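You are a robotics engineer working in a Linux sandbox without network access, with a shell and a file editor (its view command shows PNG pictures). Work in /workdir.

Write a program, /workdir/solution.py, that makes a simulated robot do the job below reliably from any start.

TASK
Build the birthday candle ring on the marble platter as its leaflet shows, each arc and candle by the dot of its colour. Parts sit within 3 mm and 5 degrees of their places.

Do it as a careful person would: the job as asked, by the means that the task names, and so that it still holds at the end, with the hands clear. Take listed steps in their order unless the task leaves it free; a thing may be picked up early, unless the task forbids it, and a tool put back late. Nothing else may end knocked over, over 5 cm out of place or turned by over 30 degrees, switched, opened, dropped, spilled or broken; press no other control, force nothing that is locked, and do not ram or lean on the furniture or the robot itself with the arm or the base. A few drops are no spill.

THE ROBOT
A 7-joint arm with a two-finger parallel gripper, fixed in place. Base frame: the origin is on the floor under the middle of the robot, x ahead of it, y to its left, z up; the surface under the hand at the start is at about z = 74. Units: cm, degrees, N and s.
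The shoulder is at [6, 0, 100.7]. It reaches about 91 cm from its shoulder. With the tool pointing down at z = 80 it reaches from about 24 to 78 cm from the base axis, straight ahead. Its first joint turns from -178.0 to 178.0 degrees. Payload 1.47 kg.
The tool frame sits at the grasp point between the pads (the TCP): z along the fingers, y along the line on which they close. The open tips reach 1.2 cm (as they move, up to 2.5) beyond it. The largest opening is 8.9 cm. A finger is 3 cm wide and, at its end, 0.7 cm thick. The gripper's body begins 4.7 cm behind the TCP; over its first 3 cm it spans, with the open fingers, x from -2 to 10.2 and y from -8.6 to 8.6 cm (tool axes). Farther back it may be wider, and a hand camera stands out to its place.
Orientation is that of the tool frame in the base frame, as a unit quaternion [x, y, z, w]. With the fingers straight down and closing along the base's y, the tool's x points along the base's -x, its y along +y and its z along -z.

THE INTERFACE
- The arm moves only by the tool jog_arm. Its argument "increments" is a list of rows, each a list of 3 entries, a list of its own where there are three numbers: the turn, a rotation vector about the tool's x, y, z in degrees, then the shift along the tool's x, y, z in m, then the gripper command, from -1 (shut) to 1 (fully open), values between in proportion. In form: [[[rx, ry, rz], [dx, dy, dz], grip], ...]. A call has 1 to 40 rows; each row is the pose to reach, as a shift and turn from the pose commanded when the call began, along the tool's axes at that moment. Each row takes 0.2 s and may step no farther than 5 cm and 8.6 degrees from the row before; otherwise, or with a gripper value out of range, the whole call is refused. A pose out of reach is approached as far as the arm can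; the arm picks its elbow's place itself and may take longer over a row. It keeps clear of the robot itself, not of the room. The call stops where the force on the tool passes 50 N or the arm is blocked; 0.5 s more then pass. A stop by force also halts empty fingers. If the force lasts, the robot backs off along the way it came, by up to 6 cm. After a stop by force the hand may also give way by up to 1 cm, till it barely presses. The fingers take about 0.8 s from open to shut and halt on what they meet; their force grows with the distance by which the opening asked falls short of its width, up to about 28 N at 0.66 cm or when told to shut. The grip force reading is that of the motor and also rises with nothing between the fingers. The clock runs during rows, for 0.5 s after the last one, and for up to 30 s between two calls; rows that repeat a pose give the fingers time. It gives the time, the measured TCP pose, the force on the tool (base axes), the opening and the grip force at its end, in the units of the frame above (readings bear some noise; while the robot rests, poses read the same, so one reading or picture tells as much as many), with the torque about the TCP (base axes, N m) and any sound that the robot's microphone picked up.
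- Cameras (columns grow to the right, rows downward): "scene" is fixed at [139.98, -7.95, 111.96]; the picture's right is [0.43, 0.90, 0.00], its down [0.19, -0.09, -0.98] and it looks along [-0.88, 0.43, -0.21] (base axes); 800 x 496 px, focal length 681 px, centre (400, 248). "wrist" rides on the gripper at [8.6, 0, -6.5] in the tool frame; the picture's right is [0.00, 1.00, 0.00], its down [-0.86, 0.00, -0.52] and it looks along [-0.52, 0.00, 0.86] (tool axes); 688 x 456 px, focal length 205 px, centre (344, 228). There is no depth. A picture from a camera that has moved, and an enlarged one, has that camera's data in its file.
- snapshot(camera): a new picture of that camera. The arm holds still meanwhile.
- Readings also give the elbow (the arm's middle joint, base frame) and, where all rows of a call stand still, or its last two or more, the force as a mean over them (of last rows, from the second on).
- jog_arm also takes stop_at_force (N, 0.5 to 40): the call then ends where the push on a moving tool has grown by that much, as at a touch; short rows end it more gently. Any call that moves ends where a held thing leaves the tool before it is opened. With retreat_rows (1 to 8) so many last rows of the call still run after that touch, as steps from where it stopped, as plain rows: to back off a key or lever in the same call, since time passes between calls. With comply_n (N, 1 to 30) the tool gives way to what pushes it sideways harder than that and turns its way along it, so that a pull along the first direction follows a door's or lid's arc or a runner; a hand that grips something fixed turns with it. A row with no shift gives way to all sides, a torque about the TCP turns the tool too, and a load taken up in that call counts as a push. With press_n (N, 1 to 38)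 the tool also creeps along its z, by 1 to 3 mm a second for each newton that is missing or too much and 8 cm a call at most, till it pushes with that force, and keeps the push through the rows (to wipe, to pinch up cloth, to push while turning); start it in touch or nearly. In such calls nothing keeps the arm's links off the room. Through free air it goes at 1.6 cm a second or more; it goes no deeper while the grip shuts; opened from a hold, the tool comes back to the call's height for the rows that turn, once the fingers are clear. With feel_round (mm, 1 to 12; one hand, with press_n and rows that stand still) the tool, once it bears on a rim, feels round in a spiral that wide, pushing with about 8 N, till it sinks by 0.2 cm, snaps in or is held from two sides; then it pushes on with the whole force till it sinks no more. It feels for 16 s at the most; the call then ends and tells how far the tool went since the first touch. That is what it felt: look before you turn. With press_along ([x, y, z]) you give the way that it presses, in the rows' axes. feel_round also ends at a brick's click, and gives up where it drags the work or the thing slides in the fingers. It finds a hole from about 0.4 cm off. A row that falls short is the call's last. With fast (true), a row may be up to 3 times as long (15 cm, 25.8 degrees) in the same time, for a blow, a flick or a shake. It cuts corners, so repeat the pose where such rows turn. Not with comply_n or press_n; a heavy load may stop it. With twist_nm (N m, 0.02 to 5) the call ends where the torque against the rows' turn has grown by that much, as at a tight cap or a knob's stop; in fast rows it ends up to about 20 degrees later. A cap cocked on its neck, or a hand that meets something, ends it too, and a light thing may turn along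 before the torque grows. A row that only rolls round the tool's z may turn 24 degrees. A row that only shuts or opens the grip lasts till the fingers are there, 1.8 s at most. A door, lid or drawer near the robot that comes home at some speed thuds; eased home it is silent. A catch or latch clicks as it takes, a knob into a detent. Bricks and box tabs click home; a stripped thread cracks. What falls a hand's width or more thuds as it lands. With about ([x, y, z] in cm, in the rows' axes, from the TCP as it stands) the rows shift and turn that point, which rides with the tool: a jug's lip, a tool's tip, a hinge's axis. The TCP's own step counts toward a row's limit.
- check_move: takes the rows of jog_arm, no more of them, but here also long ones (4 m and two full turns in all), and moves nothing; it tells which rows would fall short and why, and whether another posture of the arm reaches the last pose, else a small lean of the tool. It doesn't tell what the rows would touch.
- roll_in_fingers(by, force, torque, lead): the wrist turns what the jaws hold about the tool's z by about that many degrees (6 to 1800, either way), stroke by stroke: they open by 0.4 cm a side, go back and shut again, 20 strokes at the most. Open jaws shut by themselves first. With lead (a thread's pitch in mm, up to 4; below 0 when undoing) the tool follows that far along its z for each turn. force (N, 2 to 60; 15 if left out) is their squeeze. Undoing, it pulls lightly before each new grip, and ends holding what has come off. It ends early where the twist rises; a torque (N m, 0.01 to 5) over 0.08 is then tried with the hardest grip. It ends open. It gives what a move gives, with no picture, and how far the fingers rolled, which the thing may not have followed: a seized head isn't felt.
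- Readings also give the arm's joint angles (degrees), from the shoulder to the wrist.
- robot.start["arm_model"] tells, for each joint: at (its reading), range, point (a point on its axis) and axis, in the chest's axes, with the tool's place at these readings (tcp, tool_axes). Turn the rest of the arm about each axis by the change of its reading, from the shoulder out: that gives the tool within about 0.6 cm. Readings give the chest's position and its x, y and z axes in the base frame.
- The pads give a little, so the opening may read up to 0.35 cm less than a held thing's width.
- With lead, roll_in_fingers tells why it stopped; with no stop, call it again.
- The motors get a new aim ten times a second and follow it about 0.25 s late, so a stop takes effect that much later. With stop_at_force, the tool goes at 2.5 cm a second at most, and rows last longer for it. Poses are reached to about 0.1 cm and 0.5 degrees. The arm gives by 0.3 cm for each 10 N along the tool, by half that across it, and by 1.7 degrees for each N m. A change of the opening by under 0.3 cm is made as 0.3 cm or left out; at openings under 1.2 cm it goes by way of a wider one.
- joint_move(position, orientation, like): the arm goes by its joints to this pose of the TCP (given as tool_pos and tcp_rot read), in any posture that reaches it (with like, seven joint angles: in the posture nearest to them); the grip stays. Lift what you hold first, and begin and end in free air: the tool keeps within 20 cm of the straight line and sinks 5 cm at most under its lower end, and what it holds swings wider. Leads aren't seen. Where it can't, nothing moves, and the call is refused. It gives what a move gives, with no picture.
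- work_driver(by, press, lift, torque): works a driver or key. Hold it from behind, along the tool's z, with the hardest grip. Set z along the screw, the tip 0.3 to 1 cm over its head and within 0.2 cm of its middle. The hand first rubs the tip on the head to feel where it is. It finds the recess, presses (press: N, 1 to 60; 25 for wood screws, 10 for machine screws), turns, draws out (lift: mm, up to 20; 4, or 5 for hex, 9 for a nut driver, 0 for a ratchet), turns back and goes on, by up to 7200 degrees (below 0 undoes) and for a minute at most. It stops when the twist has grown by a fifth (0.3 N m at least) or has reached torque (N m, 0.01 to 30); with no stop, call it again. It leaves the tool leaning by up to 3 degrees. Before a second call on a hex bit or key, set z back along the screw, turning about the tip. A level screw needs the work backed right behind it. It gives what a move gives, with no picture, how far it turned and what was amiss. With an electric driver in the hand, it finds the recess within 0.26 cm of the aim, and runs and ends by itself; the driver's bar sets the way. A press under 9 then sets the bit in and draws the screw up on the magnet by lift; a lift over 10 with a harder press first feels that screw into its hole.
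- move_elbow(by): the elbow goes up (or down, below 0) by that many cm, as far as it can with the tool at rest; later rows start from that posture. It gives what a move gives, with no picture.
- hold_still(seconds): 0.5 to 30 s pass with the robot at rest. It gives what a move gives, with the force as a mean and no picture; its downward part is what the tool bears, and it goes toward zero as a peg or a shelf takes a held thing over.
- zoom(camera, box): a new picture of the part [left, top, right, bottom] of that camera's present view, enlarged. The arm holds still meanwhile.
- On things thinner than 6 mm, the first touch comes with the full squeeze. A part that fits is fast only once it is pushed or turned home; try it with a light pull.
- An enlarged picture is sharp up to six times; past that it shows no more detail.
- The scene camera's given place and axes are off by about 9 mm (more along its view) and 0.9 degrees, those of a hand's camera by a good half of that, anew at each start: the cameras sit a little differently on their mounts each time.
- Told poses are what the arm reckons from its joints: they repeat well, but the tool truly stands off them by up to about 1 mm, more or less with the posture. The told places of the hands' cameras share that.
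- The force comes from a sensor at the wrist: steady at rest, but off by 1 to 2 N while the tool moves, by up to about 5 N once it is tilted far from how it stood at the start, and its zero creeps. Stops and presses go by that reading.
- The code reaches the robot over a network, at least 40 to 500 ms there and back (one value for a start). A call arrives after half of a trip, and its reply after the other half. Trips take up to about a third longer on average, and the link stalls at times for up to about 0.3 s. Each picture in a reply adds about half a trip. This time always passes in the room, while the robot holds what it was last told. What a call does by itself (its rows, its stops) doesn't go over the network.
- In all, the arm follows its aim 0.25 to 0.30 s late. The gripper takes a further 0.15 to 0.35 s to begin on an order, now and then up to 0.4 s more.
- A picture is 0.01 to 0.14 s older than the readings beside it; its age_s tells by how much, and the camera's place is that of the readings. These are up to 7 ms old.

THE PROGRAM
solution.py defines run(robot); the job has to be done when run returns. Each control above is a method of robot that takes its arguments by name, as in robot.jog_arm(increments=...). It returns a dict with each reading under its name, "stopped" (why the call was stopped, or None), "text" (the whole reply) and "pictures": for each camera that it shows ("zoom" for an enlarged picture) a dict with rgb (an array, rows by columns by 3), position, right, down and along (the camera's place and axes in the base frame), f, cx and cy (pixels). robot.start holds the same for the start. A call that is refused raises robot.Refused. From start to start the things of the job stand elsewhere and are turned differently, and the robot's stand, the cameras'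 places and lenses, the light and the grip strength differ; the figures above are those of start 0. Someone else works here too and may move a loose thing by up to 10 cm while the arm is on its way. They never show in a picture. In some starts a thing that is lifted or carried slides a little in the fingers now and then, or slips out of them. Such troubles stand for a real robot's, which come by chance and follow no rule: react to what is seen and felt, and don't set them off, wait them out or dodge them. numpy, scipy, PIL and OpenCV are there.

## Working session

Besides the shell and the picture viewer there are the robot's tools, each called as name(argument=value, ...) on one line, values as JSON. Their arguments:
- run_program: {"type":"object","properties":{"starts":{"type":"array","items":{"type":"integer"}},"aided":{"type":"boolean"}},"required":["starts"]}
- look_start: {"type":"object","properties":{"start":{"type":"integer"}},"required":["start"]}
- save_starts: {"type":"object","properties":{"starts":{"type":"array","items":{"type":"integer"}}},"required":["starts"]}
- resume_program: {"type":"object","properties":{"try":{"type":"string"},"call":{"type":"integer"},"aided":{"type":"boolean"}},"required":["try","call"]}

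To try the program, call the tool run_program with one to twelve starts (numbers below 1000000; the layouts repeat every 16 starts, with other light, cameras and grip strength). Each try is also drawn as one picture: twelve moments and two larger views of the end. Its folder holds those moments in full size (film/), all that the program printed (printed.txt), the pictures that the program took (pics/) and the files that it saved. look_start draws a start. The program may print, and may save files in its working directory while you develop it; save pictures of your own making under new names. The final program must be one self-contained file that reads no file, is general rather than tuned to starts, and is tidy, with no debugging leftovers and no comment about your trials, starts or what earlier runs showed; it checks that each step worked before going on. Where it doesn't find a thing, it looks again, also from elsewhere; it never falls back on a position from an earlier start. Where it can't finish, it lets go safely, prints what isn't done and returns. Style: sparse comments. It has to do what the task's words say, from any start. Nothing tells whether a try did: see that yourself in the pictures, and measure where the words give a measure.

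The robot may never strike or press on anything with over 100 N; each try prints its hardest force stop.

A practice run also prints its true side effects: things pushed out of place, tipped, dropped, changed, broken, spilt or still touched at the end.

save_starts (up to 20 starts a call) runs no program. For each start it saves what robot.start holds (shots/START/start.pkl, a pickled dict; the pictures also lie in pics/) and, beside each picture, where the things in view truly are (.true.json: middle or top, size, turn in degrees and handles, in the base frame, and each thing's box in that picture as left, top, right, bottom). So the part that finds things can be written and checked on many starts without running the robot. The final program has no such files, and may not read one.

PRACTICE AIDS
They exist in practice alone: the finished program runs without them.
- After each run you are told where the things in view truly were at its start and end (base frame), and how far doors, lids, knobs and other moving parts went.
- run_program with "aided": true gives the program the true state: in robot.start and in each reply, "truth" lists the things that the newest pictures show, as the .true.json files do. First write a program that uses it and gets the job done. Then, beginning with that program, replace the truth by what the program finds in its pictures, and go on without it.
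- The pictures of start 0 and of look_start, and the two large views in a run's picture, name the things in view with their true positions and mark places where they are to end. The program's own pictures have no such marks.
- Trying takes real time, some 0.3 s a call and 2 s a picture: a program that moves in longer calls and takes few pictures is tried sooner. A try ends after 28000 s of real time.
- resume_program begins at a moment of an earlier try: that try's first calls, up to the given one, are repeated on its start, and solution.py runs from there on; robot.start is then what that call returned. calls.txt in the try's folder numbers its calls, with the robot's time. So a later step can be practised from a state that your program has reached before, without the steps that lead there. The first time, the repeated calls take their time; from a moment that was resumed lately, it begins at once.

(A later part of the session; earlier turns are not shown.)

```bash
cd /workdir && cat src/g_job.py
```

```text
# ---------------------------------------------------------------- the job

STEPS = ([("arc", colour) for colour in COLOURS] + [("stem", None), ("hat", None)]
         + [("cup", colour) for colour in COLOURS] + [("candle", colour) for colour in COLOURS])
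HOSTS = {"hat": "stem", "cup": "arc", "candle": "cup"}
SEARCH_ORDER = ("arc", "hat", "candle", "cup", "stem")
# Where the camera looks from: azimuth beside the platter's, distance from the shoulder, height, lean.
SURVEY = ((-33, 44, 31, 28), (0, 44, 31, 28), (33, 44, 31, 28),
          (42, 41, 31, -3), (6, 41, 31, -3), (-30, 41, 31, -3),
          (-40, 58, 33, 28), (-14, 60, 33, 28), (12, 60, 33, 28), (38, 58, 33, 28),
          (20, 50, 35, 55), (5, 50, 35, 55), (-10, 50, 35, 55))
HIGH = 22.0
SEATED = 0.18


def part_of(step):
    """The kind and paint of the part that a step takes."""
    return step[0], {"stem": "cream", "hat": "red", "cup": "yellow"}.get(step[0], step[1])


def host_of(step):
    return (HOSTS[step[0]], step[1]) if step[0] in HOSTS else None


def name_of(step):
    return f"{step[0]} by the {step[1]} dot" if step[1] else f"toadstool {step[0]}"


def misplacement(thing, pose):
    """How far the thing is shifted and turned from the pose."""
    turned = norm(turn_vector(inverse(pose) @ thing.pose))
    if thing.kind != "arc":
        turned = angle_between(pose[:3, 2], thing.pose[:3, 2])
    return norm(thing.middle - thing.at(pose).middle), turned


class Builder:
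    def __init__(self, robot):
        self.robot, self.arm, self.world = robot, Arm(robot), World()
        self.lenses = {"wrist": Lens(), "scene": Lens()}
        self.views, self.doubts = [], []
        self.held = self.site = self.in_hand = self.taken_from = None
        self.setbacks, self.given_up = 0, {}

    # ------------------------------------------------------------ looking

    def view(self, picture, camera):
        return View(picture, self.lenses[camera], self.arm.gap, None if camera == "wrist" else self.arm.pose)

    def wide_view(self):
        self.arm.rest()
        return self.view(self.robot.snapshot(camera="wrist")["pictures"]["wrist"], "wrist")

    def close_view(self, points, margin, camera="wrist"):
        self.arm.rest()
        whole = self.view(self.robot.start["pictures"][camera], camera)
        if camera == "wrist":
            whole.told = self.arm.pose @ MOUNT
        pixels = whole.project((points[:, None] + margin * np.vstack([np.eye(3), -np.eye(3)])).reshape(-1, 3))
        low = np.clip(pixels.min(0), 0, whole.size - 40)
        high = np.clip(pixels.max(0), low + 40, whole.size)
        reply = self.robot.zoom(camera=camera, box=[int(edge) for edge in (*low, *high)])
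        return self.view(reply["pictures"]["zoom"], camera)

    def overlook(self, heading, radius, height, lean):
        rotation = pointing_down(heading, lean)
        eye = SHOULDER * (1, 1, 0) + polar(heading, radius, self.world.level + height)
        return self.wide_view() if self.arm.swing_to(frame(eye - rotation @ MOUNT[:3, 3], rotation)) else None

    def circle(self, thing, distance, twists=(-80, 0, 80), margin=1.5):
        """Close views of the thing from several sides."""
        views, heading = [], azimuth(thing.middle)
        for twist in twists:
            for back, lean in itertools.product(distance + np.array([0, 4, 8]), (0, 15, 30, 42)):
                rotation = turn(polar(heading - 90, lean)) @ pointing_down(heading + twist)
                pose = frame(thing.middle - back * rotation[:, 2], rotation)
                if (effort(pose, self.world.centre) < np.inf and min(self.world.hand_room(pose, FULL_GAP)) > 1.6
                        and self.arm.can_follow(self.route(pose))):
                    self.travel(pose)
                    views.append(self.close_view(thing.skin, margin))
                    break
        return views

    def find_platter(self):
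        """Looks round until the dots on the hub are seen, and notes roughly where it is."""
        likeliest = 0.7 * azimuth(self.arm.pose[:3, 3])
        for heading in sorted(spread(100, 20), key=lambda heading: abs(heading - likeliest)):
            view = self.overlook(heading, 46, 38 - 4 * (self.setbacks % 3), 18)
            dots = find_dots(view, self.world.level + HUB_TOP) if view else None
            if dots is not None:
                self.world.set_platter(*platter_from(dots))
                return
        raise Trouble("the platter is not to be seen")

    def calibrate_wrist(self, views):
        lens = self.lenses["wrist"]
        sightings = [(view, find_dots(view, self.world.level + HUB_TOP)) for view in views]
        sightings = [(view, view.project(dots)) for view, dots in sightings if dots is not None]
        if len(sightings) < 4:
            raise Trouble("the platter's dots were not seen often enough")
        pose, angles, errors = calibrate(lens, sightings)
        log("calibrated", pose, errors, lens.offset)
        if np.sort(errors)[-2] > 0.2:
            lens.offset = np.eye(4)
            raise Trouble("the views of the platter do not agree")
        self.world.set_platter(pose, angles)
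        lens.white = table_white(views, self.world.centre)
        for view in views:
            view.forget_colours()

    def track_platter(self, views):
        """Measures the platter anew, and searches round its place if it has been moved."""
        world, angles = self.world, list(self.world.dot_angles.values())
        views = best_views(world.hub, views, 6)
        fits = [(fit(world.built, views, world.built, ON_LEVEL, 0.5), world.hub.pose)]
        if fits[0][0] < 0.5:
            world.set_platter(moved_platter(world.platter, views), angles)
            fits.append((fit(world.built, views, world.built, ON_LEVEL, 0.5), world.hub.pose))
        score, pose = max(fits, key=first)
        log("tracked", score, pose)
        world.set_platter(pose if score > 0.3 else fits[0][1], angles)
        if score <= 0.3:
            raise Trouble("the platter is not to be seen")

    def survey(self):
        """Looks over the table from many sides and notes where everything is."""
        world, first_time = self.world, self.lenses["wrist"].white is None
        self.arm.grip(FULL_GAP)
        if first_time:
            self.find_platter()
            self.views = self.circle(world.hub, 17, (0, -100, 100), 2) + self.circle(world.hub, 6, (100, -100, 0), 2)
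        heading = azimuth(world.centre) + (0, 6, -6)[self.setbacks % 3]
        views = []
        for aside, *rest in SURVEY:
            if view := self.overlook(heading + aside, *rest):
                doubts = [thing for thing in self.doubts if view.sees(thing.skin, []).all()]
                views += [view] + [self.close_view(thing.skin, 5) for thing in doubts]
        self.straighten()
        if len(views) < 6:
            raise Trouble("the table cannot be looked over")
        if first_time:
            self.calibrate_wrist(self.views + views)
        keep("survey", views=views, things=world.things)
        self.track_platter(views)
        self.views, world.loose = views, []
        for step in reversed(STEPS):
            bears_another = any(host_of(other) == step for other in world.seated)
            if step in world.seated and not bears_another and not self.sits_well(step, views):
                thing = world.seated.pop(step)
                if fit_part(thing, best_views(thing, views, 6), world.built, ANY_WAY, 0.8) > 0.52:
                    world.loose.append(thing)
        if len(world.seated) < len(STEPS):
            self.find_parts()
        if self.lenses["scene"].white is None:
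            self.calibrate_scene()

    def find_parts(self):
        world = self.world
        leaflet = find_leaflet(self.views, world.centre)
        world.fixtures = [leaflet] if leaflet else [thing for thing in world.fixtures if thing.kind == "leaflet"]
        search = Search(self.views, world.centre, 46, world.things)
        rack = search.find("rack", "wood")
        world.fixtures += [rack] if rack else []
        missing = sorted((step for step in STEPS if step not in world.seated), key=lambda s: SEARCH_ORDER.index(s[0]))
        for step in missing:
            if len(self.parts_for(step)) < sum(part_of(other) == part_of(step) for other in missing):
                world.loose += filter(None, [search.find(*part_of(step))])
        world.widen_table()
        self.doubts = search.doubts[:2]
        for step in missing:
            for thing in self.parts_for(step):
                shift, turned = misplacement(thing, world.seat(step))
                if shift < 0.25 and turned < 4:
                    world.seated[step] = thing.at(world.seat(step))
                    world.loose.remove(thing)

    def parts_for(self, step):
        return [thing for thing in self.world.loose if (thing.kind, thing.paint) == part_of(step)]

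    def calibrate_scene(self):
        world = self.world
        view = self.close_view(world.centre + polar(np.arange(0, 360, 30), 22, 4), 5, "scene")
        view.lens.white = table_white([view], world.centre)
        align_roughly(view, world.things)
        score = align(view, world.things, [], (2, 2, 2, 1.5, 1.5, 1.5), 1.2)
        log("scene", score, view.lens.offset)
        keep("scene", view=view, things=world.things)

    def sits_well(self, step, views):
        seated = self.world.seated[step]
        thing, others = seated.at(seated.pose), [other for other in self.world.things if other is not seated]
        score = fit([thing], best_views(thing, views, 6), others, (0.2, 0.2, 0.03, 2, 2, 2), 0.3)
        shift, turned = misplacement(thing, self.world.seat(step))
        log("sits", step, score, shift, turned)
        return score > 0.45 and shift < 0.3 and turned < 5

    # ------------------------------------------------------------ moving

    def route(self, end):
        """A way up, across and down. Parts are carried as low as is clear, so that they cannot fall far."""
        start, world = self.arm.aim, self.world
        points = hand_skin(round(max(self.arm.opening, self.arm.gap), 1))[0][::3]
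        if self.held:
            points = np.vstack([points, apply(self.in_hand, self.held.shape.skin)])
        step, height = (2.2, 2.0) if self.held else (3.5, 13.0)
        across, tops = [start] + sweep(start, end, step), []
        for pose in across:
            cloud = apply(pose, points)
            rises = np.arange(max(0.0, world.level + height - cloud[:, 2].min()), 18)
            tops.append(pose[2, 3] + next((rise for rise in rises if world.room(cloud + Z * rise) > 1.4), 18))
        tops = ndimage.maximum_filter1d(tops, 3)
        tops = np.minimum(np.maximum.accumulate(tops), np.maximum.accumulate(tops[::-1])[::-1])
        log("route", np.round(tops - start[2, 3]).astype(int)) if self.held else None
        way = [start, *(shifted(pose, Z * (top - pose[2, 3])) for pose, top in zip(across, tops)), end]
        return [pose for a, b in zip(way, way[1:]) for pose in straight(a, b, 1.5 if a is start or b is end else step + 1)]

    def travel(self, end):
        arm = self.arm
        way = self.route(end)
        if not arm.can_follow(way):
            self.straighten()
            way = self.route(end)
            if not arm.can_follow(way):
                raise Trouble("a pose is out of reach")
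        if not arm.follow(way + [end]):
            raise Trouble(arm.reply["stopped"] or "the arm fell short")
        log("joints", np.round(self.arm.reply["joint angles"]).astype(int), np.array(self.arm.reply["elbow"]), end[:3, 3])

    def straighten(self):
        """Raises the hand and points it down, with the arm in its plain posture."""
        arm = self.arm
        if arm.line(shifted(arm.aim, Z * max(0.0, self.world.level + HIGH - arm.aim[2, 3])), 3.0):
            heading, radius = azimuth(arm.aim[:3, 3]), np.clip(norm((arm.aim[:3, 3] - SHOULDER)[:2]), 38, 50)
            arm.swing_to(frame(SHOULDER * (1, 1, 0) + polar(heading, radius, arm.aim[2, 3]), pointing_down(heading)))

    def set_down(self, pose):
        """Lays the held part at a pose, or else on whatever is below it, and lets go."""
        arm, rest = self.arm, pose @ inverse(self.in_hand)
        with contextlib.suppress(Trouble):
            self.travel(shifted(rest, Z * 3))
        arm.line(shifted(arm.aim, Z * min(0.0, rest[2, 3] - 0.1 - arm.aim[2, 3])), 0.2, stop_at_force=3)
        self.release()

    def back_off(self):
        """Puts back what is held and raises the hand."""
        arm = self.arm
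        arm.grip(arm.opening)
        if self.held and self.still_holds():
            self.set_down(self.taken_from)
        elif arm.opening == 0:
            arm.grip(min(FULL_GAP, arm.gap + 0.9))
        self.held = None
        self.straighten()

    # ------------------------------------------------------------ taking

    def examine(self, thing):
        """Makes sure of the pose of a part that is not standing, and of which end is which."""
        self.arm.opening = FULL_GAP
        views = self.circle(thing, 9) + best_views(thing, self.views, 2)
        others = [other for other in self.world.things if other is not thing]
        fits = [(fit([guess], views, others, ANY_WAY, 0.5), guess) for guess in (thing, turned_over(thing))]
        log("examined", *fits[0], *fits[1])
        score, best = max(fits, key=first)
        if score < 0.4:
            raise Trouble("the part is not where it was seen")
        thing.pose = best.pose
        rest_on(thing, self.world.level)
        self.views = self.views + views[:-2]

    def choose(self, thing, targets):
        """The cheapest plan that the arm can follow, or None."""
        @functools.lru_cache(maxsize=None)
        def in_reach(numbers):
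            pose = np.reshape(numbers, (4, 4))
            return self.arm.can_follow(sweep(self.arm.aim, shifted(pose, Z * 9)) + straight(shifted(pose, Z * 9), pose, 2))

        for plan in plans(self.world, thing, targets)[:30]:
            if all(in_reach(tuple(pose.ravel())) for pose in (thing.pose @ plan.hold, plan.put)):
                return plan
        return None

    def look_again(self, thing):
        """From just above the part, makes sure that it and its neighbours are where they were seen."""
        others = [other for other in self.world.things if other is not thing]
        before, view = thing.pose, self.close_view(thing.skin, 1.2)
        if settle(thing, self.world.level) is not ON_LEVEL:
            fit_at_rest(thing, [view] + best_views(thing, self.views, 4), others, self.world.level)
        score = fit_part(thing, [view], others, ON_LEVEL, 0.5)
        log("look", thing, score, thing.pose[:3, 3] - before[:3, 3])
        keep("look", view=view, thing=thing, others=others)
        if score < 0.55 or misplacement(thing, before)[0] > 0.6:
            raise Trouble("the part is not where it was seen")
        neighbours = [other for other in self.world.loose + self.world.fixtures
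                      if other is not thing and other.distance(thing.middle) < 16]
        view = self.wide_view() if neighbours and self.setbacks < 3 else None
        for other in neighbours if view else []:
            edges = gather_edges([other], [view], self.world.things, 0.3)
            if edges and edges.rim.sum() > 70 and edges.painted[edges.rim].mean() < 0.25:
                log("gone", other, edges.painted[edges.rim].mean())
                keep("gone", view=view, thing=other, others=others)
                raise Trouble("something next to the part has been moved")

    def still_holds(self):
        return abs(self.arm.gap - self.site.width + 0.1) < 0.45

    def clear_of(self, thing, pose, room):
        """The shift that takes the open fingers from the pose to that far over the thing."""
        tips = apply(pose, hand_skin(round(self.arm.opening, 1))[0])[:, 2].min()
        return upward(pose) * max(4.0, thing.skin[:, 2].max() + room - tips)

    def take(self, thing, plan):
        arm = self.arm
        arm.opening = plan.opening
        grasp = thing.pose @ plan.hold
        rise = self.clear_of(thing, grasp, 2.0)
        self.travel(shifted(grasp, rise))
        self.look_again(thing)
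        grasp = thing.pose @ plan.hold
        if not (arm.line(shifted(grasp, rise - unit(rise) * 1.1)) and arm.line(grasp, 0.4, stop_at_force=5)):
            if norm(arm.pose[:3, 3] - grasp[:3, 3]) > 0.25:
                raise Trouble("the fingers met something on their way down")
        log("at grasp", inverse(grasp) @ arm.pose, arm.force)
        arm.grip(0.0)
        self.held, self.site, self.taken_from = thing, plan.site, thing.pose
        self.in_hand = inverse(arm.pose) @ thing.pose
        log("gap", arm.gap, arm.force)
        if not self.still_holds():
            raise Trouble("the fingers did not close on the part")
        self.world.loose.remove(thing)
        if thing.kind != "arc":
            self.in_hand = centred(self.in_hand, plan.site.height)
        view = self.close_view(apply(arm.pose @ self.in_hand, thing.shape.skin), 0.8)
        thing.pose = view.tool @ self.in_hand
        keep("gripped", view=view, thing=thing, others=self.world.things)
        score = fit([thing], [view], self.world.things, (0.1, 0.1, FIXED, FIXED, FIXED, 3 if thing.kind == "arc" else FIXED), 0.2)
        log("gripped", score, inverse(view.tool) @ thing.pose @ inverse(self.in_hand))
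        self.in_hand = inverse(view.tool) @ thing.pose

    # ------------------------------------------------------------ fitting

    def check_hold(self):
        """Finds out whether the part has slid in the fingers; the scene camera gives the view from the side."""
        thing, world = self.held, self.world
        if not self.still_holds():
            raise Trouble("the part slipped out of the fingers")
        skin = apply(self.arm.pose @ self.in_hand, thing.shape.skin)
        view, side = self.close_view(skin, 1.0), self.close_view(skin - Z, 5, "scene")
        thing.pose = view.tool @ self.in_hand
        align(side, world.built, world.loose + [thing], (0.2, 0.2) + (FIXED,) * 4, 0.3)
        keep("hold", view=view, side=side, thing=thing, others=self.world.things)

        def support(guess):
            return sum(weight * agreement(gather_edges([guess], [picture], world.things, 0.1))
                       for picture, weight in ((view, 1.0), (side, 0.4)))

        best = support(thing) + 0.12
        for lean in (0, -8, 8, -18, 18, -30, 30):
            guess = thing.at(view.tool @ frame(Z, turn(Y * lean)) @ frame(-Z) @ inverse(view.tool) @ thing.pose)
            fit([guess], [view, side], world.things, (0.5, 0.05, 0.5, 0.5, 10, 2), 0.8, view.tool)
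            score = support(guess)
            log("hold", self.arm.gap, lean, support(thing), score, inverse(view.tool) @ guess.pose @ inverse(thing.pose) @ view.tool, "SLID" * (score > best))
            if score > best:
                best, self.in_hand = score, inverse(view.tool) @ guess.pose
            if best > 0.72:
                break

    def find_seat(self, step):
        """Measures the seat from where the hand is now."""
        world = self.world
        others = world.things + [self.held.at(self.arm.pose @ self.in_hand)]
        view, before = self.wide_view(), world.centre
        score = fit(world.built, [view], others, (0.5, 0.5, FIXED, FIXED, FIXED, 3), 0.5)
        log("platter", score, world.centre - before)
        keep("seat", view=view, others=others)
        if score < 0.4:
            raise Trouble("the platter is not where it was seen")
        seat = world.seat(step)
        if step[0] in ("cup", "candle"):
            host = world.seated[HOSTS[step[0]], step[1]]
            seen = host.at(host.pose)
            view = self.close_view(seat[None, :3, 3] + Z, 3.0)
            score = fit([seen], [view], [other for other in others if other is not host], (0.05, 0.05) + (FIXED,) * 4, 0.2)
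            log("host", score, seen.middle - host.middle)
            seat = shifted(seat, seen.middle - host.middle)
        return seat

    def tool_for(self, target, like):
        """The pose of the tool nearest to `like` that has the held part at the target."""
        part = inverse(target) @ like @ self.in_hand
        spin = 0 if self.held.kind == "arc" else bearing(turn(swing(part[:3, 2], Z)) @ part[:3, 0])
        return target @ frame(rotation=turn(Z * spin)) @ inverse(self.in_hand)

    def push_home(self, put, feel_below):
        """Pushes the held part down for as long as it sinks, feeling round where it stands on a rim."""
        arm, before = self.arm, np.inf

        def height():
            return arm.pose[2, 3] - put[2, 3]

        while SEATED < height() < before - 0.1:
            before = height()
            arm.line(shifted(put, -Z * 0.3), 0.15, stop_at_force=8)
            log("pushed", arm.pose[:3, 3] - put[:3, 3], arm.force)
            if max(SEATED, before - 0.1) < height() < feel_below:
                arm.follow([arm.aim] * 2, press_n=12, feel_round=3, press_along=(-arm.aim[2, :3]).tolist())
                arm.aim = arm.pose
                log("felt", arm.pose[:3, 3] - put[:3, 3], arm.force, arm.reply["contact_force"], arm.reply.get("the tool went since the first touch"))
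        return height() <= SEATED

    def insert(self, step, put):
        arm, depth = self.arm, JOINT_DEPTHS[step[0]]
        self.travel(shifted(put, Z * (depth + 1.6)))
        for attempt in range(3):
            seat = self.find_seat(step)
            self.check_hold()
            put = self.tool_for(seat, put)
            if min(self.world.hand_room(put, arm.gap + 0.9)) < -0.2:
                raise Trouble("the part has slid too far in the fingers")
            if not arm.line(shifted(put, Z * (depth + 0.3)), 0.7):
                raise Trouble("the part met something over its seat")
            if self.push_home(put, depth + (0.3 if attempt else -0.1)):
                return
            arm.line(shifted(arm.aim, Z * (put[2, 3] + depth + 1.6 - arm.aim[2, 3])), 0.7)
        raise Trouble("the part does not go into its seat")

    def release(self):
        """Lets go and rises; a tilted part is given room to settle."""
        arm, thing = self.arm, self.held
        thing.pose = arm.pose @ self.in_hand
        self.held = None
        wide = thing.tilt > 25 and min(self.world.hand_room(arm.pose, arm.gap + 2.5)) > 0.1
        arm.opening = arm.gap + (2.5 if wide else 0.9)
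        arm.follow([arm.pose] * 3)
        if not arm.line(shifted(arm.aim, self.clear_of(thing, arm.pose, 2.5)), 1.0):
            raise Trouble("the hand did not come clear")

    def carry_out(self, steps):
        """Does one of the steps, which all take the same sort of part."""
        world = self.world
        parts = self.parts_for(steps[0])
        if not parts:
            raise Trouble("the part is not to be seen")
        seats = {step: world.seat(step) for step in steps}
        in_the_way = [thing for thing in world.loose if thing.kind == "arc" and thing not in parts
                      and norm((thing.skin - world.centre)[:, :2]).min() < RING_OUTER]
        if in_the_way:
            parts, seats = in_the_way, {}
        for thing in sorted(parts, key=lambda part: -part.tilt - norm(part.middle - SHOULDER)):
            if thing.tilt > 25:
                self.examine(thing)
            plan = self.choose(thing, seats) if seats else None
            for rest, lift in itertools.product(RESTS[thing.kind], (0.0, 1.3, 2.6)[:3 if thing.kind == "hat" else 2]):
                plan = plan or self.choose(thing, world.resting_places(thing, *rest, lift))
            if plan:
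                break
        else:
            raise Trouble("the part cannot be gripped where it is")
        log("PLAN", thing, plan.target, plan.cost, plan.opening, *[np.array([norm(tilt_and_twist(p)[0]), tilt_and_twist(p)[1]]).round() for p in (thing.pose @ plan.hold, plan.put)])
        self.take(thing, plan)
        if plan.target not in seats:
            self.set_down(plan.put @ self.in_hand)
            raise Trouble("the part could only be laid down elsewhere")
        self.insert(plan.target, plan.put)
        self.release()
        world.seated[plan.target] = thing.at(world.seat(plan.target))
        near = self.close_view(thing.skin, 1.0)
        self.straighten()
        if not (self.sits_well(plan.target, [near]) or self.sits_well(plan.target, [self.close_view(thing.skin, 1.0)])):
            raise Trouble("the part does not sit as it should")

    def next_steps(self):
        """The first open step, or all open cups, since these may go in any order."""
        seated = self.world.seated
        ready = [step for step in STEPS if step not in seated and step not in self.given_up
                 and (host_of(step) is None or host_of(step) in seated)]
        return [step for step in ready if step == ready[0] or step[0] == ready[0][0] == "cup"]

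    def build(self):
        """Works through the steps, with a survey at the start, after each setback and at the end."""
        known = checked = False
        for _ in range(90):
            steps = self.next_steps() if known else []
            if checked and not steps:
                break
            try:
                if steps:
                    checked = False
                    self.carry_out(steps)
                    self.setbacks = 0
                else:
                    self.back_off()
                    self.survey()
                    known = checked = True
            except (Trouble, self.robot.Refused) as trouble:
                log("TROUBLE", steps[:1], trouble)
                known, self.setbacks = False, self.setbacks + 1
                if self.setbacks >= 6:
                    self.given_up = {**dict.fromkeys(steps or STEPS, trouble), **self.given_up}
                    self.setbacks, checked = 0, not steps
        with contextlib.suppress(Trouble, self.robot.Refused):
            self.back_off()
        for step in STEPS:
            if step not in self.world.seated:
                print(f"Not done: {name_of(step)} ({self.given_up.get(step, 'an earlier step is missing')}).")


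def run(robot):
    Builder(robot).build()
```

```bash
cd /workdir && cat src/c_shapes.py src/d_vision.py
```

```text
# ---------------------------------------------------------------- shapes

def flat_distance(outline, holes=()):
    """Signed distance to a polygon with round holes, as a function of two coordinate arrays."""
    outline = np.asarray(outline, float)
    low, high = outline.min(0) - 3, outline.max(0) + 3
    cell = (high - low).max() / 900
    inside = np.zeros(((high - low) / cell).astype(int)[::-1] + 2, np.uint8)
    cv2.fillPoly(inside, [np.round((outline - low) / cell).astype(np.int32)], 1)
    for centre, radius in holes:
        cv2.circle(inside, np.round((centre[:2] - low) / cell).astype(int).tolist(), round(radius / cell), 0, -1)
    table = cell * (cv2.distanceTransform(1 - inside, cv2.DIST_L2, 5) - cv2.distanceTransform(inside, cv2.DIST_L2, 5))

    def distance(a, b):
        near_a, near_b = np.clip(a, low[0], high[0]), np.clip(b, low[1], high[1])
        rows, columns = ((near_b - low[1]) / cell + 0.5).astype(int), ((near_a - low[0]) / cell + 0.5).astype(int)
        return table[rows, columns] + np.maximum(abs(a - near_a), abs(b - near_b))
    return distance


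def loft_edges(rings, first_cap=-Z):
    """Edges of a stack of rings, as rows of: start, end, and the normals of the two faces that meet there."""
    rings = np.asarray(rings)
    onward = np.roll(rings, -1, 1)
    faces = unit(np.cross((onward - rings)[:-1] + (onward - rings)[1:], rings[1:] - rings[:-1]))
    cap = np.broadcast_to(first_cap, rings[:1].shape)
    around = np.stack([rings, onward, np.concatenate([cap, faces]), np.concatenate([faces, -cap])], 2)
    upward = np.stack([rings[:-1], rings[1:], np.roll(faces, 1, 1), faces], 2)
    return np.concatenate([around.reshape(-1, 4, 3), upward.reshape(-1, 4, 3)])


def circles(profile, centre=(0, 0, 0)):
    return [polar(np.arange(0, 360, 7.5), radius, z) + centre for radius, z in profile]


class Shape:
    """A solid: points along its edges, for matching it to pictures, and its signed distance."""

    def __init__(self, edges, distance, bare=None):
        self.distance = distance
        lengths = norm(edges[:, 1] - edges[:, 0])
        counts = np.ceil(lengths / 0.25).astype(int)
        share = np.concatenate([(np.arange(n) + 0.5) / n for n in counts])[:, None]
        start, end, self.face_a, self.face_b = np.repeat(edges, counts, 0).transpose(1, 0, 2)
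        self.points = start + share * (end - start)
        self.tangents = unit(end - start)
        self.lengths = np.repeat(lengths / counts, counts)
        self.sharp = (self.face_a * self.face_b).sum(1) < 0.78
        self.bare = bare(self.points) if bare else np.zeros(len(self.points), bool)
        self.middle = (self.points.min(0) + self.points.max(0)) / 2
        self.radius = norm(self.points - self.middle).max()
        self.skin = self.points[np.unique(np.round(self.points / 0.45), axis=0, return_index=True)[1]]


def turned_shape(profile, bare=None):
    flat = flat_distance(profile + [(-radius, z) for radius, z in profile[::-1]])
    return Shape(loft_edges(circles(profile)), lambda p: flat(np.hypot(p[..., 0], p[..., 1]), p[..., 2]), bare)


def slab_shape(outline, height, chamfer, holes=()):
    outline = np.array([(point[0], point[1], 0) for point in outline], float)
    normals = np.cross(unit(np.roll(outline, -1, 0) - outline), Z)
    before = np.roll(normals, 1, 0)
    inset = outline - chamfer * (normals + before) / (1 + (normals * before).sum(1))[:, None]
    edges = [loft_edges([inset, outline + chamfer * Z, outline + (height - chamfer) * Z, inset + height * Z])]
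    for centre, r in holes:
        bore = [(r + 0.12, height), (r, height - 0.12), (r, 0.12), (r + 0.12, 0)]
        edges.append(loft_edges(circles(bore, centre), Z))
    flat = flat_distance(outline[:, :2], holes)

    def distance(p):
        side, level = flat(p[..., 0], p[..., 1]), abs(p[..., 2] - height / 2) - height / 2
        return np.where((side > 0) & (level > 0), np.hypot(side, level), np.maximum(side, level))
    return Shape(np.concatenate(edges), distance)


def board_shape(length, width, height):
    return slab_shape(np.array([(-1, -1), (1, -1), (1, 1), (-1, 1)]) * (length / 2, width / 2), height, 0.08)


RING_INNER, RING_MIDDLE, RING_OUTER = 5.6, 7.7, 9.8
MARBLE_TOP, HUB_TOP, DOT_CIRCLE, PIN_FROM_DOT = 2.0, 3.2, 4.2, 27.0
LEAFLET_LEAN, LEAFLET_WIDTH, LEAFLET_HEIGHT = 30.0, 42.0, 30.6

ARC = slab_shape(
    [*polar(np.linspace(0.15, 89.85, 25), RING_OUTER), (0.03, 8.2), (-1.3, 8.6), (-1.3, 6.8), (0.03, 7.2),
     *polar(np.linspace(89.7, 0.3, 19), RING_INNER), (7.14, 0.03), (6.73, 1.35), (8.67, 1.35), (8.26, 0.03)],
    2.0, 0.08, [(polar(45, RING_MIDDLE), 0.82), (polar(45 + PIN_FROM_DOT, RING_MIDDLE), 0.34)])
CUP = turned_shape([(0.7, 0), (0.8, 0.1), (0.79, 1.3), (1.15, 1.3), (1.6, 1.63), (1.56, 1.7), (1.1, 1.5),
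                    (0.8, 1.5), (0.8, 2.7), (0.675, 2.7), (0.575, 2.57), (0.57, 0.4)])
STEM = turned_shape([(0.49, 0), (0.59, 0.1), (0.59, 1.1), (1.08, 1.1), (1.4, 1.82), (1.3, 3.0), (0.9, 5.0),
                     (0.4, 5.0), (0.4, 5.8), (0.31, 5.9)], bare=lambda p: np.hypot(p[:, 0], p[:, 1]) < 0.62)
HAT = turned_shape([(2.38, 0), (2.49, 0.3), (2.46, 1.1), (2.08, 1.75), (1.2, 2.25), (0.2, 2.4)])
CANDLE = turned_shape([(0.44, 0), (0.53, 0.1), (0.535, 2.3), (0.6, 3.0), (0.57, 8.8), (0.19, 10.0)])
WICK = turned_shape([(0.1, 10.0), (0.1, 10.8)])
MARBLE = turned_shape([(10.8, 0), (10.8, 1.8), (10.55, MARBLE_TOP)])
HUB = turned_shape([(5.5, MARBLE_TOP), (5.5, 3.08), (5.38, HUB_TOP), (0.71, HUB_TOP), (0.61, 3.1), (0.61, 2.05)])
PIN = turned_shape([(0.3, 0), (0.3, 1.3), (0.2, 1.4)])
DOT = turned_shape([(0.85, 0), (0.85, 0.02)])
RACK = board_shape(10.4, 25.0, 2.0)
LEAFLET = board_shape(LEAFLET_HEIGHT, LEAFLET_WIDTH + 4, 2.0)

PAINTS = COLOURS + ("wood", "cream")
SHAPES = {"arc": ARC, "cup": CUP, "stem": STEM, "hat": HAT, "candle": CANDLE, "wick": WICK, "marble": MARBLE,
          "hub": HUB, "pin": PIN, "dot": DOT, "rack": RACK, "leaflet": LEAFLET}


class Thing:
    def __init__(self, kind, paint, pose):
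        self.kind, self.paint, self.pose = kind, paint, pose
        self.shape = SHAPES[kind]

    def at(self, pose):
        return Thing(self.kind, self.paint, pose)

    @property
    def middle(self):
        return apply(self.pose, self.shape.middle)

    @property
    def skin(self):
        return apply(self.pose, self.shape.skin)

    @property
    def tilt(self):
        return angle_between(self.pose[:3, 2], Z)

    def distance(self, points):
        return self.shape.distance(apply(inverse(self.pose), points))


def hand_boxes(gap):
    """The hand as boxes (low and high corner) in the tool frame; the first four are the fingers."""
    tip, y = tip_reach(gap), gap / 2
    one_side = [((-1.52, y, tip - 4.0), (1.52, y + 0.7, tip)),
                ((-1.0, y + 0.3, tip - 4.0), (1.0, y + 1.25, tip - 0.75)),
                ((-1.4, y + 0.3, tip - 5.1), (1.4, y + 2.1, tip - 3.7)),
                ((-1.4, 0.6 * y, -4.7), (1.4, y + 3.4, tip - 4.5)),
                ((-0.8, y + 2.0, tip - 9.5), (0.8, 0.8 * y + 5.2, tip - 5.4 - 0.2 * y))]
    boxes = [np.sort(np.array(box) * (1, side, 1), 0) for box in one_side for side in (1, -1)]
    return np.array(boxes + [((-2.5, -5.2, -8.0), (2.5, 5.2, -4.7)),
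                             ((-3.7, -5.2, -15.5), (3.7, 5.2, -8.0)),
                             ((-5.9, -2.0, -12.2), (-3.7, 2.0, -8.0)),
                             ((3.7, -0.6, -12.8), (7.5, 0.6, -9.0)),
                             ((7.5, -1.4, -10.0), (11.0, 1.4, -6.4)),
                             ((-4.8, -4.8, -27.0), (4.8, 4.8, -15.5))])


@functools.lru_cache(maxsize=64)
def hand_skin(gap):
    """Points on the hand, and the extra room that each of them is to be given."""
    points, extra = [], []
    for index, (low, high) in enumerate(hand_boxes(gap)):
        spacing, room = (0.4, 0.0) if index < 4 else (0.8, 0.35) if index < 11 else (1.4, 0.7)
        grid = lattice(*[np.linspace(a, b, int((b - a) / spacing) + 2) for a, b in zip(low, high)])
        grid = grid[(np.isclose(grid, low) | np.isclose(grid, high)).any(1)]
        points.append(grid)
        extra.append(np.full(len(grid), room))
    return np.concatenate(points), np.concatenate(extra)


# ---------------------------------------------------------------- pictures

MOUNT = frame((8.544, -0.047, -6.516), turn(Y * -31.12) @ turn(Z * 90))
RAY_STEPS = 0.1 * 1.17 ** np.arange(30)


def ramp(value, zero, one):
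    return np.clip((value - zero) / (one - zero), 0, 1)


class Lens:
    """What is learnt about a camera: its offset on the mount and its colour cast."""

    def __init__(self):
        self.offset = np.eye(4)
        self.white = None


class View:
    """One picture. The tool's pose need not be given where it is of the hand camera."""

    def __init__(self, picture, lens, gap, tool=None):
        axes = Rotation.from_matrix(np.array([picture["right"], picture["down"], picture["along"]]).T)
        self.told = frame(picture["position"], axes.as_matrix())
        self.tool = self.told @ inverse(MOUNT) if tool is None else tool
        self.lens, self.gap, self.rgb = lens, gap, np.asarray(picture["rgb"], np.uint8)
        self.focal, self.centre = picture["f"], np.array([picture["cx"], picture["cy"]]) - 0.5
        self.size = np.array(self.rgb.shape[1::-1])

    @property
    def eye(self):
        return self.told @ self.lens.offset

    def balanced(self):
        white = self.lens.white
        if white is None:
            pixels = self.rgb[::4, ::4].reshape(-1, 3).astype(float)
            paleness = 3 * pixels.min(1) - 2 * pixels.max(1) - 255 * (pixels.max(1) > 250)
            white = np.median(pixels[paleness >= np.percentile(paleness, 75)], 0) + 1e-3
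        return cv2.GaussianBlur(self.rgb.astype(np.float32), (0, 0), 0.7) * np.float32(white.mean() / white / 170)

    def contrast(self):
        return cv2.transform(self.balanced, np.array([[0.3, 0.4, 0.3], [1.2, -1.2, 0], [0.9, 0.9, -1.8]]))

    def paints(self):
        """For each of PAINTS, how much each pixel looks like it. Brass counts as yellow."""
        hue, saturation, value = cv2.split(cv2.cvtColor(self.balanced, cv2.COLOR_RGB2HSV))
        hue = (hue + 60) % 360 - 60
        vivid = ramp(saturation, 0.25, 0.4) * ramp(value * saturation, 0.04, 0.09)
        warm = vivid * ramp(hue, 13, 19) * ramp(hue, 72, 62)
        golden = ramp(hue + 50 * np.maximum(saturation - 0.62, 0), 31.5, 35.5)
        cream = (ramp(saturation, 0.05, 0.09) * ramp(saturation, 0.38, 0.3) * ramp(value, 0.25, 0.35)
                 * ramp(hue, 12, 22) * ramp(hue, 75, 60))
        green = ramp(saturation, 0.16, 0.28) * ramp(value * saturation, 0.025, 0.05) * ramp(abs(hue - 130), 35, 25)
        return np.stack([warm * golden, vivid * ramp(abs(hue), 17, 11), vivid * ramp(abs(hue - 229), 12, 9), green,
                         warm * (1 - golden), cv2.morphologyEx(cream, cv2.MORPH_OPEN, np.ones((3, 3)))])

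    def forget_colours(self):
        for name in ("balanced", "contrast", "paints"):
            vars(self).pop(name, None)

    def project(self, points):
        local = apply(inverse(self.eye), points)
        pixels = local[..., :2] / np.maximum(local[..., 2:], 1e-3) * self.focal + self.centre
        return np.clip(pixels, -1e4, 1e4)

    def rays(self, pixels):
        flat = (np.asarray(pixels, float) - self.centre) / self.focal
        return unit(np.concatenate([flat, np.ones_like(flat[..., :1])], -1) @ self.eye[:3, :3].T)

    def on_level(self, pixels, z):
        rays, origin = self.rays(pixels), self.eye[:3, 3]
        return origin + rays * (z - origin[2]) / np.minimum(rays[..., 2:], -1e-3)

    def within(self, pixels, border=2):
        return ((pixels >= border) & (pixels <= self.size - 1 - border)).all(-1)

    def cells(self, pixels):
        index = np.clip(pixels + 0.5, 0, self.size - 1).astype(int)
        return index[..., 1], index[..., 0]

    def paint_at(self, paint, pixels):
        return self.paints[(paint, *self.cells(pixels))]

    def behind_hand(self, points, margin=0.06):
        to_tool = inverse(self.tool)
        origin = apply(to_tool, self.eye[:3, 3])
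        rays = (apply(to_tool, points) - origin)[:, None, None] + 1e-9
        boxes = hand_boxes(self.gap)[:11] + np.array([-margin, margin])[:, None]
        crossings = (boxes - origin) / rays
        enter, leave = crossings.min(2).max(2), crossings.max(2).min(2)
        return ((enter < leave) & (enter > 0) & (enter < 1)).any(1)

    def open_pixels(self):
        width, height = self.size
        grid = lattice(np.arange(4, height, 8), np.arange(4, width, 8))[:, ::-1]
        hidden = self.behind_hand(self.eye[:3, 3] + 50 * self.rays(grid), 0.2)
        coarse = hidden.reshape(-1, len(range(4, width, 8))).astype(np.uint8)
        return cv2.resize(coarse, (int(width), int(height)), interpolation=cv2.INTER_NEAREST) == 0

    def sees(self, points, things):
        """Which points lie in the picture with neither the hand nor one of the things before them."""
        seen = self.within(self.project(points)) & ~self.behind_hand(points)
        back = unit(self.eye[:3, 3] - points)
        for thing in things:
            offset, radius = thing.middle - points, thing.shape.radius
            along = (offset * back).sum(1)
            near = np.flatnonzero(seen & (norm(offset - np.maximum(along, 0)[:, None] * back) < radius))
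            if not len(near):
                continue
            start, way = apply(inverse(thing.pose), points[near]), back[near] @ thing.pose[:3, :3]
            travel = np.maximum(along[near] - radius, 0.15)
            for _ in range(14):
                distance = thing.shape.distance(start + way * travel[:, None])
                seen[near[distance < 0]] = False
                travel += np.maximum(distance, 0) + 0.12
        return seen


# ---------------------------------------------------------------- matching shapes to pictures

def outline(thing, view, count):
    """Points on the edges that the thing shows: place, outward direction, paint, and whether on its rim."""
    shape = thing.shape
    back = unit(apply(inverse(thing.pose), view.eye[:3, 3]) - shape.points)
    front_a, front_b = (shape.face_a * back).sum(1) > 0, (shape.face_b * back).sum(1) > 0
    grazed = front_a != front_b
    weight = shape.lengths * norm(np.cross(shape.tangents, back))
    total = np.cumsum(weight * (grazed + 0.4 * (front_a & front_b & shape.sharp)))
    index = np.unique(np.searchsorted(total, (np.arange(count) + 0.5) / count * total[-1]))
    points, back = shape.points[index], back[index]
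    outward = unit(np.cross(shape.tangents[index], back))
    outward *= np.sign((outward * (shape.face_a + shape.face_b)[index]).sum(1) + 1e-9)[:, None]
    ray = back[:, None] * RAY_STEPS[RAY_STEPS < 2 * shape.radius, None]
    shown = shape.distance((points + 0.04 * outward)[:, None] + ray).min(1) > 0
    rim = grazed[index] & (shape.distance((points + 0.08 * outward)[:, None] - ray).min(1) > 0)
    paint = np.where(shape.bare[index], PAINTS.index("wood"), PAINTS.index(thing.paint))
    return apply(thing.pose, points[shown]), outward[shown] @ thing.pose[:3, :3].T, paint[shown], rim[shown]


def rim_scores(thing, shifts, views, others, band):
    """For each shift of the thing, how well its paint lies just inside its rim and not just outside."""
    total, weight = np.zeros(len(shifts)), 0.3
    for view in views:
        points, outward, paint, rim = outline(thing, view, 110)
        seen = rim & view.sees(points, others)
        if seen.sum() < 5:
            continue
        moved = points[seen] + shifts[:, None]
        inner, outer = (view.paint_at(paint[seen], view.project(moved + s * outward[seen])) for s in (-band, band))
        total += (inner - 0.8 * outer).sum(1) / rim.sum()
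        weight += seen.sum() / rim.sum()
    return total / weight


Edges = collections.namedtuple("Edges", "points outward offset weight pixel rim painted")


def find_edges(thing, view, others, reach):
    """Looks across each edge of the thing's outline for the edge in the picture."""
    count = int(np.clip(110 * thing.shape.radius, 60, 260))
    points, outward, paint, rim = outline(thing, view, count)
    seen = view.sees(points, others)
    if seen.sum() < 4:
        return None
    points, outward, paint, rim = points[seen], outward[seen], paint[seen], rim[seen]
    pixels = view.project(points)
    across = (view.project(points + 0.01 * outward) - pixels) / 0.01
    pixel, across = 1 / norm(across), unit(across)
    span = np.maximum(reach / pixel, 2.0)
    stride = max(0.5, np.median(span) / 25)
    half = max(1, round(1 / stride))
    steps = spread(np.median(span) * 1.3 + 4 * half * stride, stride)
    line = pixels[:, None] + across[:, None] * steps[:, None]
    aside = (across[:, ::-1] * (1, -1) * np.clip(0.03 / pixel, 0.5, 2.0)[:, None])[:, None]
    colour = sum(cv2.remap(view.contrast, (line + side * aside).astype(np.float32), None, cv2.INTER_LINEAR,
                           borderMode=cv2.BORDER_REPLICATE) for side in (-1, 0, 1)) / 3
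    change = norm(ndimage.gaussian_filter1d(colour, 0.8 * half, axis=1, order=1, mode="nearest")) * 3 * half
    own = ndimage.uniform_filter1d(view.paint_at(paint[:, None], line), 2 * half - 1, axis=1)
    inner, outer = np.roll(own, 2 * half, 1), np.roll(own, -2 * half, 1)
    before, after = np.roll(change, 1, 1), np.roll(change, -1, 1)
    merit = change / (change + 0.12) * np.where(rim[:, None], 0.1 + inner * (1.1 - 0.8 * outer), 0.4)
    merit *= (change >= before) & (change > after) & (change > 0.035) & (abs(steps) <= 1.3 * span[:, None])
    merit[:, :2 * half] = merit[:, -2 * half:] = 0
    best = np.arange(len(points)), (merit * np.exp(-0.5 * (steps / span[:, None]) ** 2)).argmax(1)
    fine = 0.5 * (before - after)[best] / np.minimum((before + after - 2 * change)[best], -1e-6)
    offset = (steps[best[1]] + stride * np.clip(fine, -0.5, 0.5)) * pixel
    weight = merit[best] * (rim | (span * pixel < 0.16))
    return Edges(points, outward, offset, weight, pixel, rim, inner[best])


def gather_edges(things, views, others, reach):
    found = [find_edges(thing, view, [other for other in others if other is not thing], reach)
             for view in views for thing in things if thing.paint]
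    found = [edges for edges in found if edges]
    return Edges(*map(np.concatenate, zip(*found))) if found else None


def agreement(edges):
    """The share of a rim that the pictures confirm."""
    if edges is None:
        return 0.0
    close = np.exp(-0.5 * (edges.offset / np.maximum(0.05, 1.1 * edges.pixel)) ** 2)
    return float((close * ramp(edges.weight, 0.02, 0.16))[edges.rim].sum() / (edges.rim.sum() + 2))


def fit(things, views, others, freedom, reach=0.5, about=None):
    """Moves the things, as one body, onto their edges in the views and returns the agreement.

    freedom: the spread allowed in three shifts and three turns, in the frame `about`."""
    about = frame(things[0].middle) if about is None else about
    stiffness = np.diag(1 / np.square(np.concatenate([freedom[:3], np.radians(freedom[3:])])))
    starts, change = [inverse(about) @ thing.pose for thing in things], np.zeros(6)
    for span in [r for r in (1.2, 0.8, 0.8, 0.5, 0.5, 0.3, 0.2, 0.12, 0.08, 0.07) if r <= reach]:
        edges = gather_edges(things, views, others, span)
        if edges is None:
            return 0.0
        outward = edges.outward @ about[:3, :3]
        slopes = np.hstack([outward, np.cross(apply(inverse(about), edges.points) - change[:3], outward)])
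        trust = edges.weight / np.hypot(0.05, 1.5 * edges.pixel) ** 2
        step = np.zeros(6)
        for softness in (1.0, 0.6, 0.35, 0.25):
            misfit = (edges.offset - slopes @ step) / np.maximum(softness * span, 0.7 * edges.pixel)
            weighted = slopes.T * trust / (1 + misfit ** 2) ** 2
            step = np.linalg.solve(weighted @ slopes + stiffness, weighted @ edges.offset - stiffness @ change)
        change += step
        for thing, start in zip(things, starts):
            thing.pose = about @ frame(change[:3], turn(np.degrees(change[3:]))) @ start
    return agreement(gather_edges(things, views, others, 0.1))


def fit_part(thing, views, others, freedom, reach, about=None):
    """Like fit, but also tries an arc further round its own circle, where its long edges match just as well."""
    start, best = thing.pose, (-1.0, thing.pose)
    for angle in (0, -6, 6, -12, 12) if thing.kind == "arc" else (0,):
        thing.pose = start @ frame(rotation=turn(Z * angle))
        best = max(best, (fit([thing], views, others, freedom, reach, about), thing.pose), key=first)
        if not 0.25 < best[0] < 0.76:
            break
    score, thing.pose = best
    return score


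def align(view, things, others, freedom, reach):
    """Corrects the camera's offset so that the things, whose places are known, meet their edges."""
    copies = [thing.at(thing.pose) for thing in things]
    about = frame(things[0].middle, turn(swing(Z, things[0].middle - view.eye[:3, 3])))
    score = fit(copies, [view], copies + others, freedom, reach, about)
    view.lens.offset = inverse(view.told) @ things[0].pose @ inverse(copies[0].pose) @ view.eye
    return score


def align_roughly(view, things):
    shifts = lattice(spread(6, 0.4), spread(6, 0.4)) @ view.eye[:3, :2].T
    scores = sum(rim_scores(thing, shifts, [view], [], 0.4) for thing in things if thing.paint)
    view.lens.offset = inverse(view.told) @ shifted(view.eye, -shifts[np.argmax(scores)])


def find_dots(view, z):
    """The middles of the hub's four dots, in the order of COLOURS, or None."""
    blobs = []
    for paint in range(4):
        mask = ((view.paints[paint] > 0.5) & view.open_pixels).astype(np.uint8)
        blobs.append([])
        for contour in cv2.findContours(mask, cv2.RETR_LIST, cv2.CHAIN_APPROX_NONE)[0]:
            if len(contour) < 7 or not view.within(contour).all():
                continue
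            rim = view.on_level(contour[:, 0], z)
            m, pixel = cv2.moments(rim[:, :2].astype(np.float32)), norm(np.diff(rim, axis=0)).mean()
            if max(0.15, 0.7 - 2.5 * pixel) < np.sqrt(m["m00"] / np.pi) < 1.1 and m["nu20"] + m["nu02"] < 0.18:
                blobs[-1].append((m["m10"] / m["m00"], m["m01"] / m["m00"], z))
    square = DOT_CIRCLE * np.array([2 ** 0.5] * 4 + [2, 2])
    best, least = None, 0.06
    for dots in map(np.array, itertools.product(*blobs)):
        ratios = np.sort([norm(a - b) for a, b in itertools.combinations(dots, 2)]) / square
        error = np.ptp(ratios) / 2 + abs(ratios.mean() - 1) / 3
        between = view.project(dots.mean(0) + (dots - dots.mean(0)) @ turn(Z * 45))
        if error < least and view.paint_at(PAINTS.index("wood"), between).mean() > 0.4:
            best, least = dots, error
    return best


def platter_from(dots):
    """The platter's pose, with x towards the first dot, and each dot's angle on it."""
    angles = np.array([bearing(dot - dots.mean(0)) for dot in dots])
    return frame(dots.mean(0) - Z * HUB_TOP, turn(Z * angles[0])), np.round(wrap(angles - angles[0]) / 90) * 90


def calibrate(lens, sightings):
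    """Solves for the camera's offset and the platter's pose from (view, dot pixels) pairs.

    Returns that pose, each dot's angle on the platter and each view's remaining error."""
    view, pixels = sightings[0]
    rough, angles = platter_from(view.on_level(pixels, NOMINAL_TABLE + HUB_TOP))
    noise = np.array([0.015 + 0.3 * norm(v.eye[:3, 3] - rough[:3, 3]) / v.focal for v, _ in sightings])

    def misses(values):
        lens.offset = frame(values[:3], turn(values[3:6]))
        places = values[6:9] + polar(values[9] + angles, DOT_CIRCLE, HUB_TOP + 0.02)
        return np.array([(v.project(places) - seen) / v.focal * norm(v.eye[:3, 3] - places.mean(0))
                         for v, seen in sightings])

    def costs(values):
        return np.hstack([(misses(values).T / noise).ravel(), values[:6] / 0.7, (values[8] - NOMINAL_TABLE) / 0.3])

    values = least_squares(costs, [0] * 6 + [*rough[:3, 3], bearing(rough[:3, 0])], loss="soft_l1").x
    return frame(values[6:9], turn(Z * values[9])), angles, norm(misses(values)).mean(1)


def table_white(views, centre):
    ring = centre + polar(np.arange(0, 360, 4), 13)
    return np.median(np.vstack([view.rgb[view.cells(view.project(ring))][view.sees(ring, [])] for view in views]), 0)
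```

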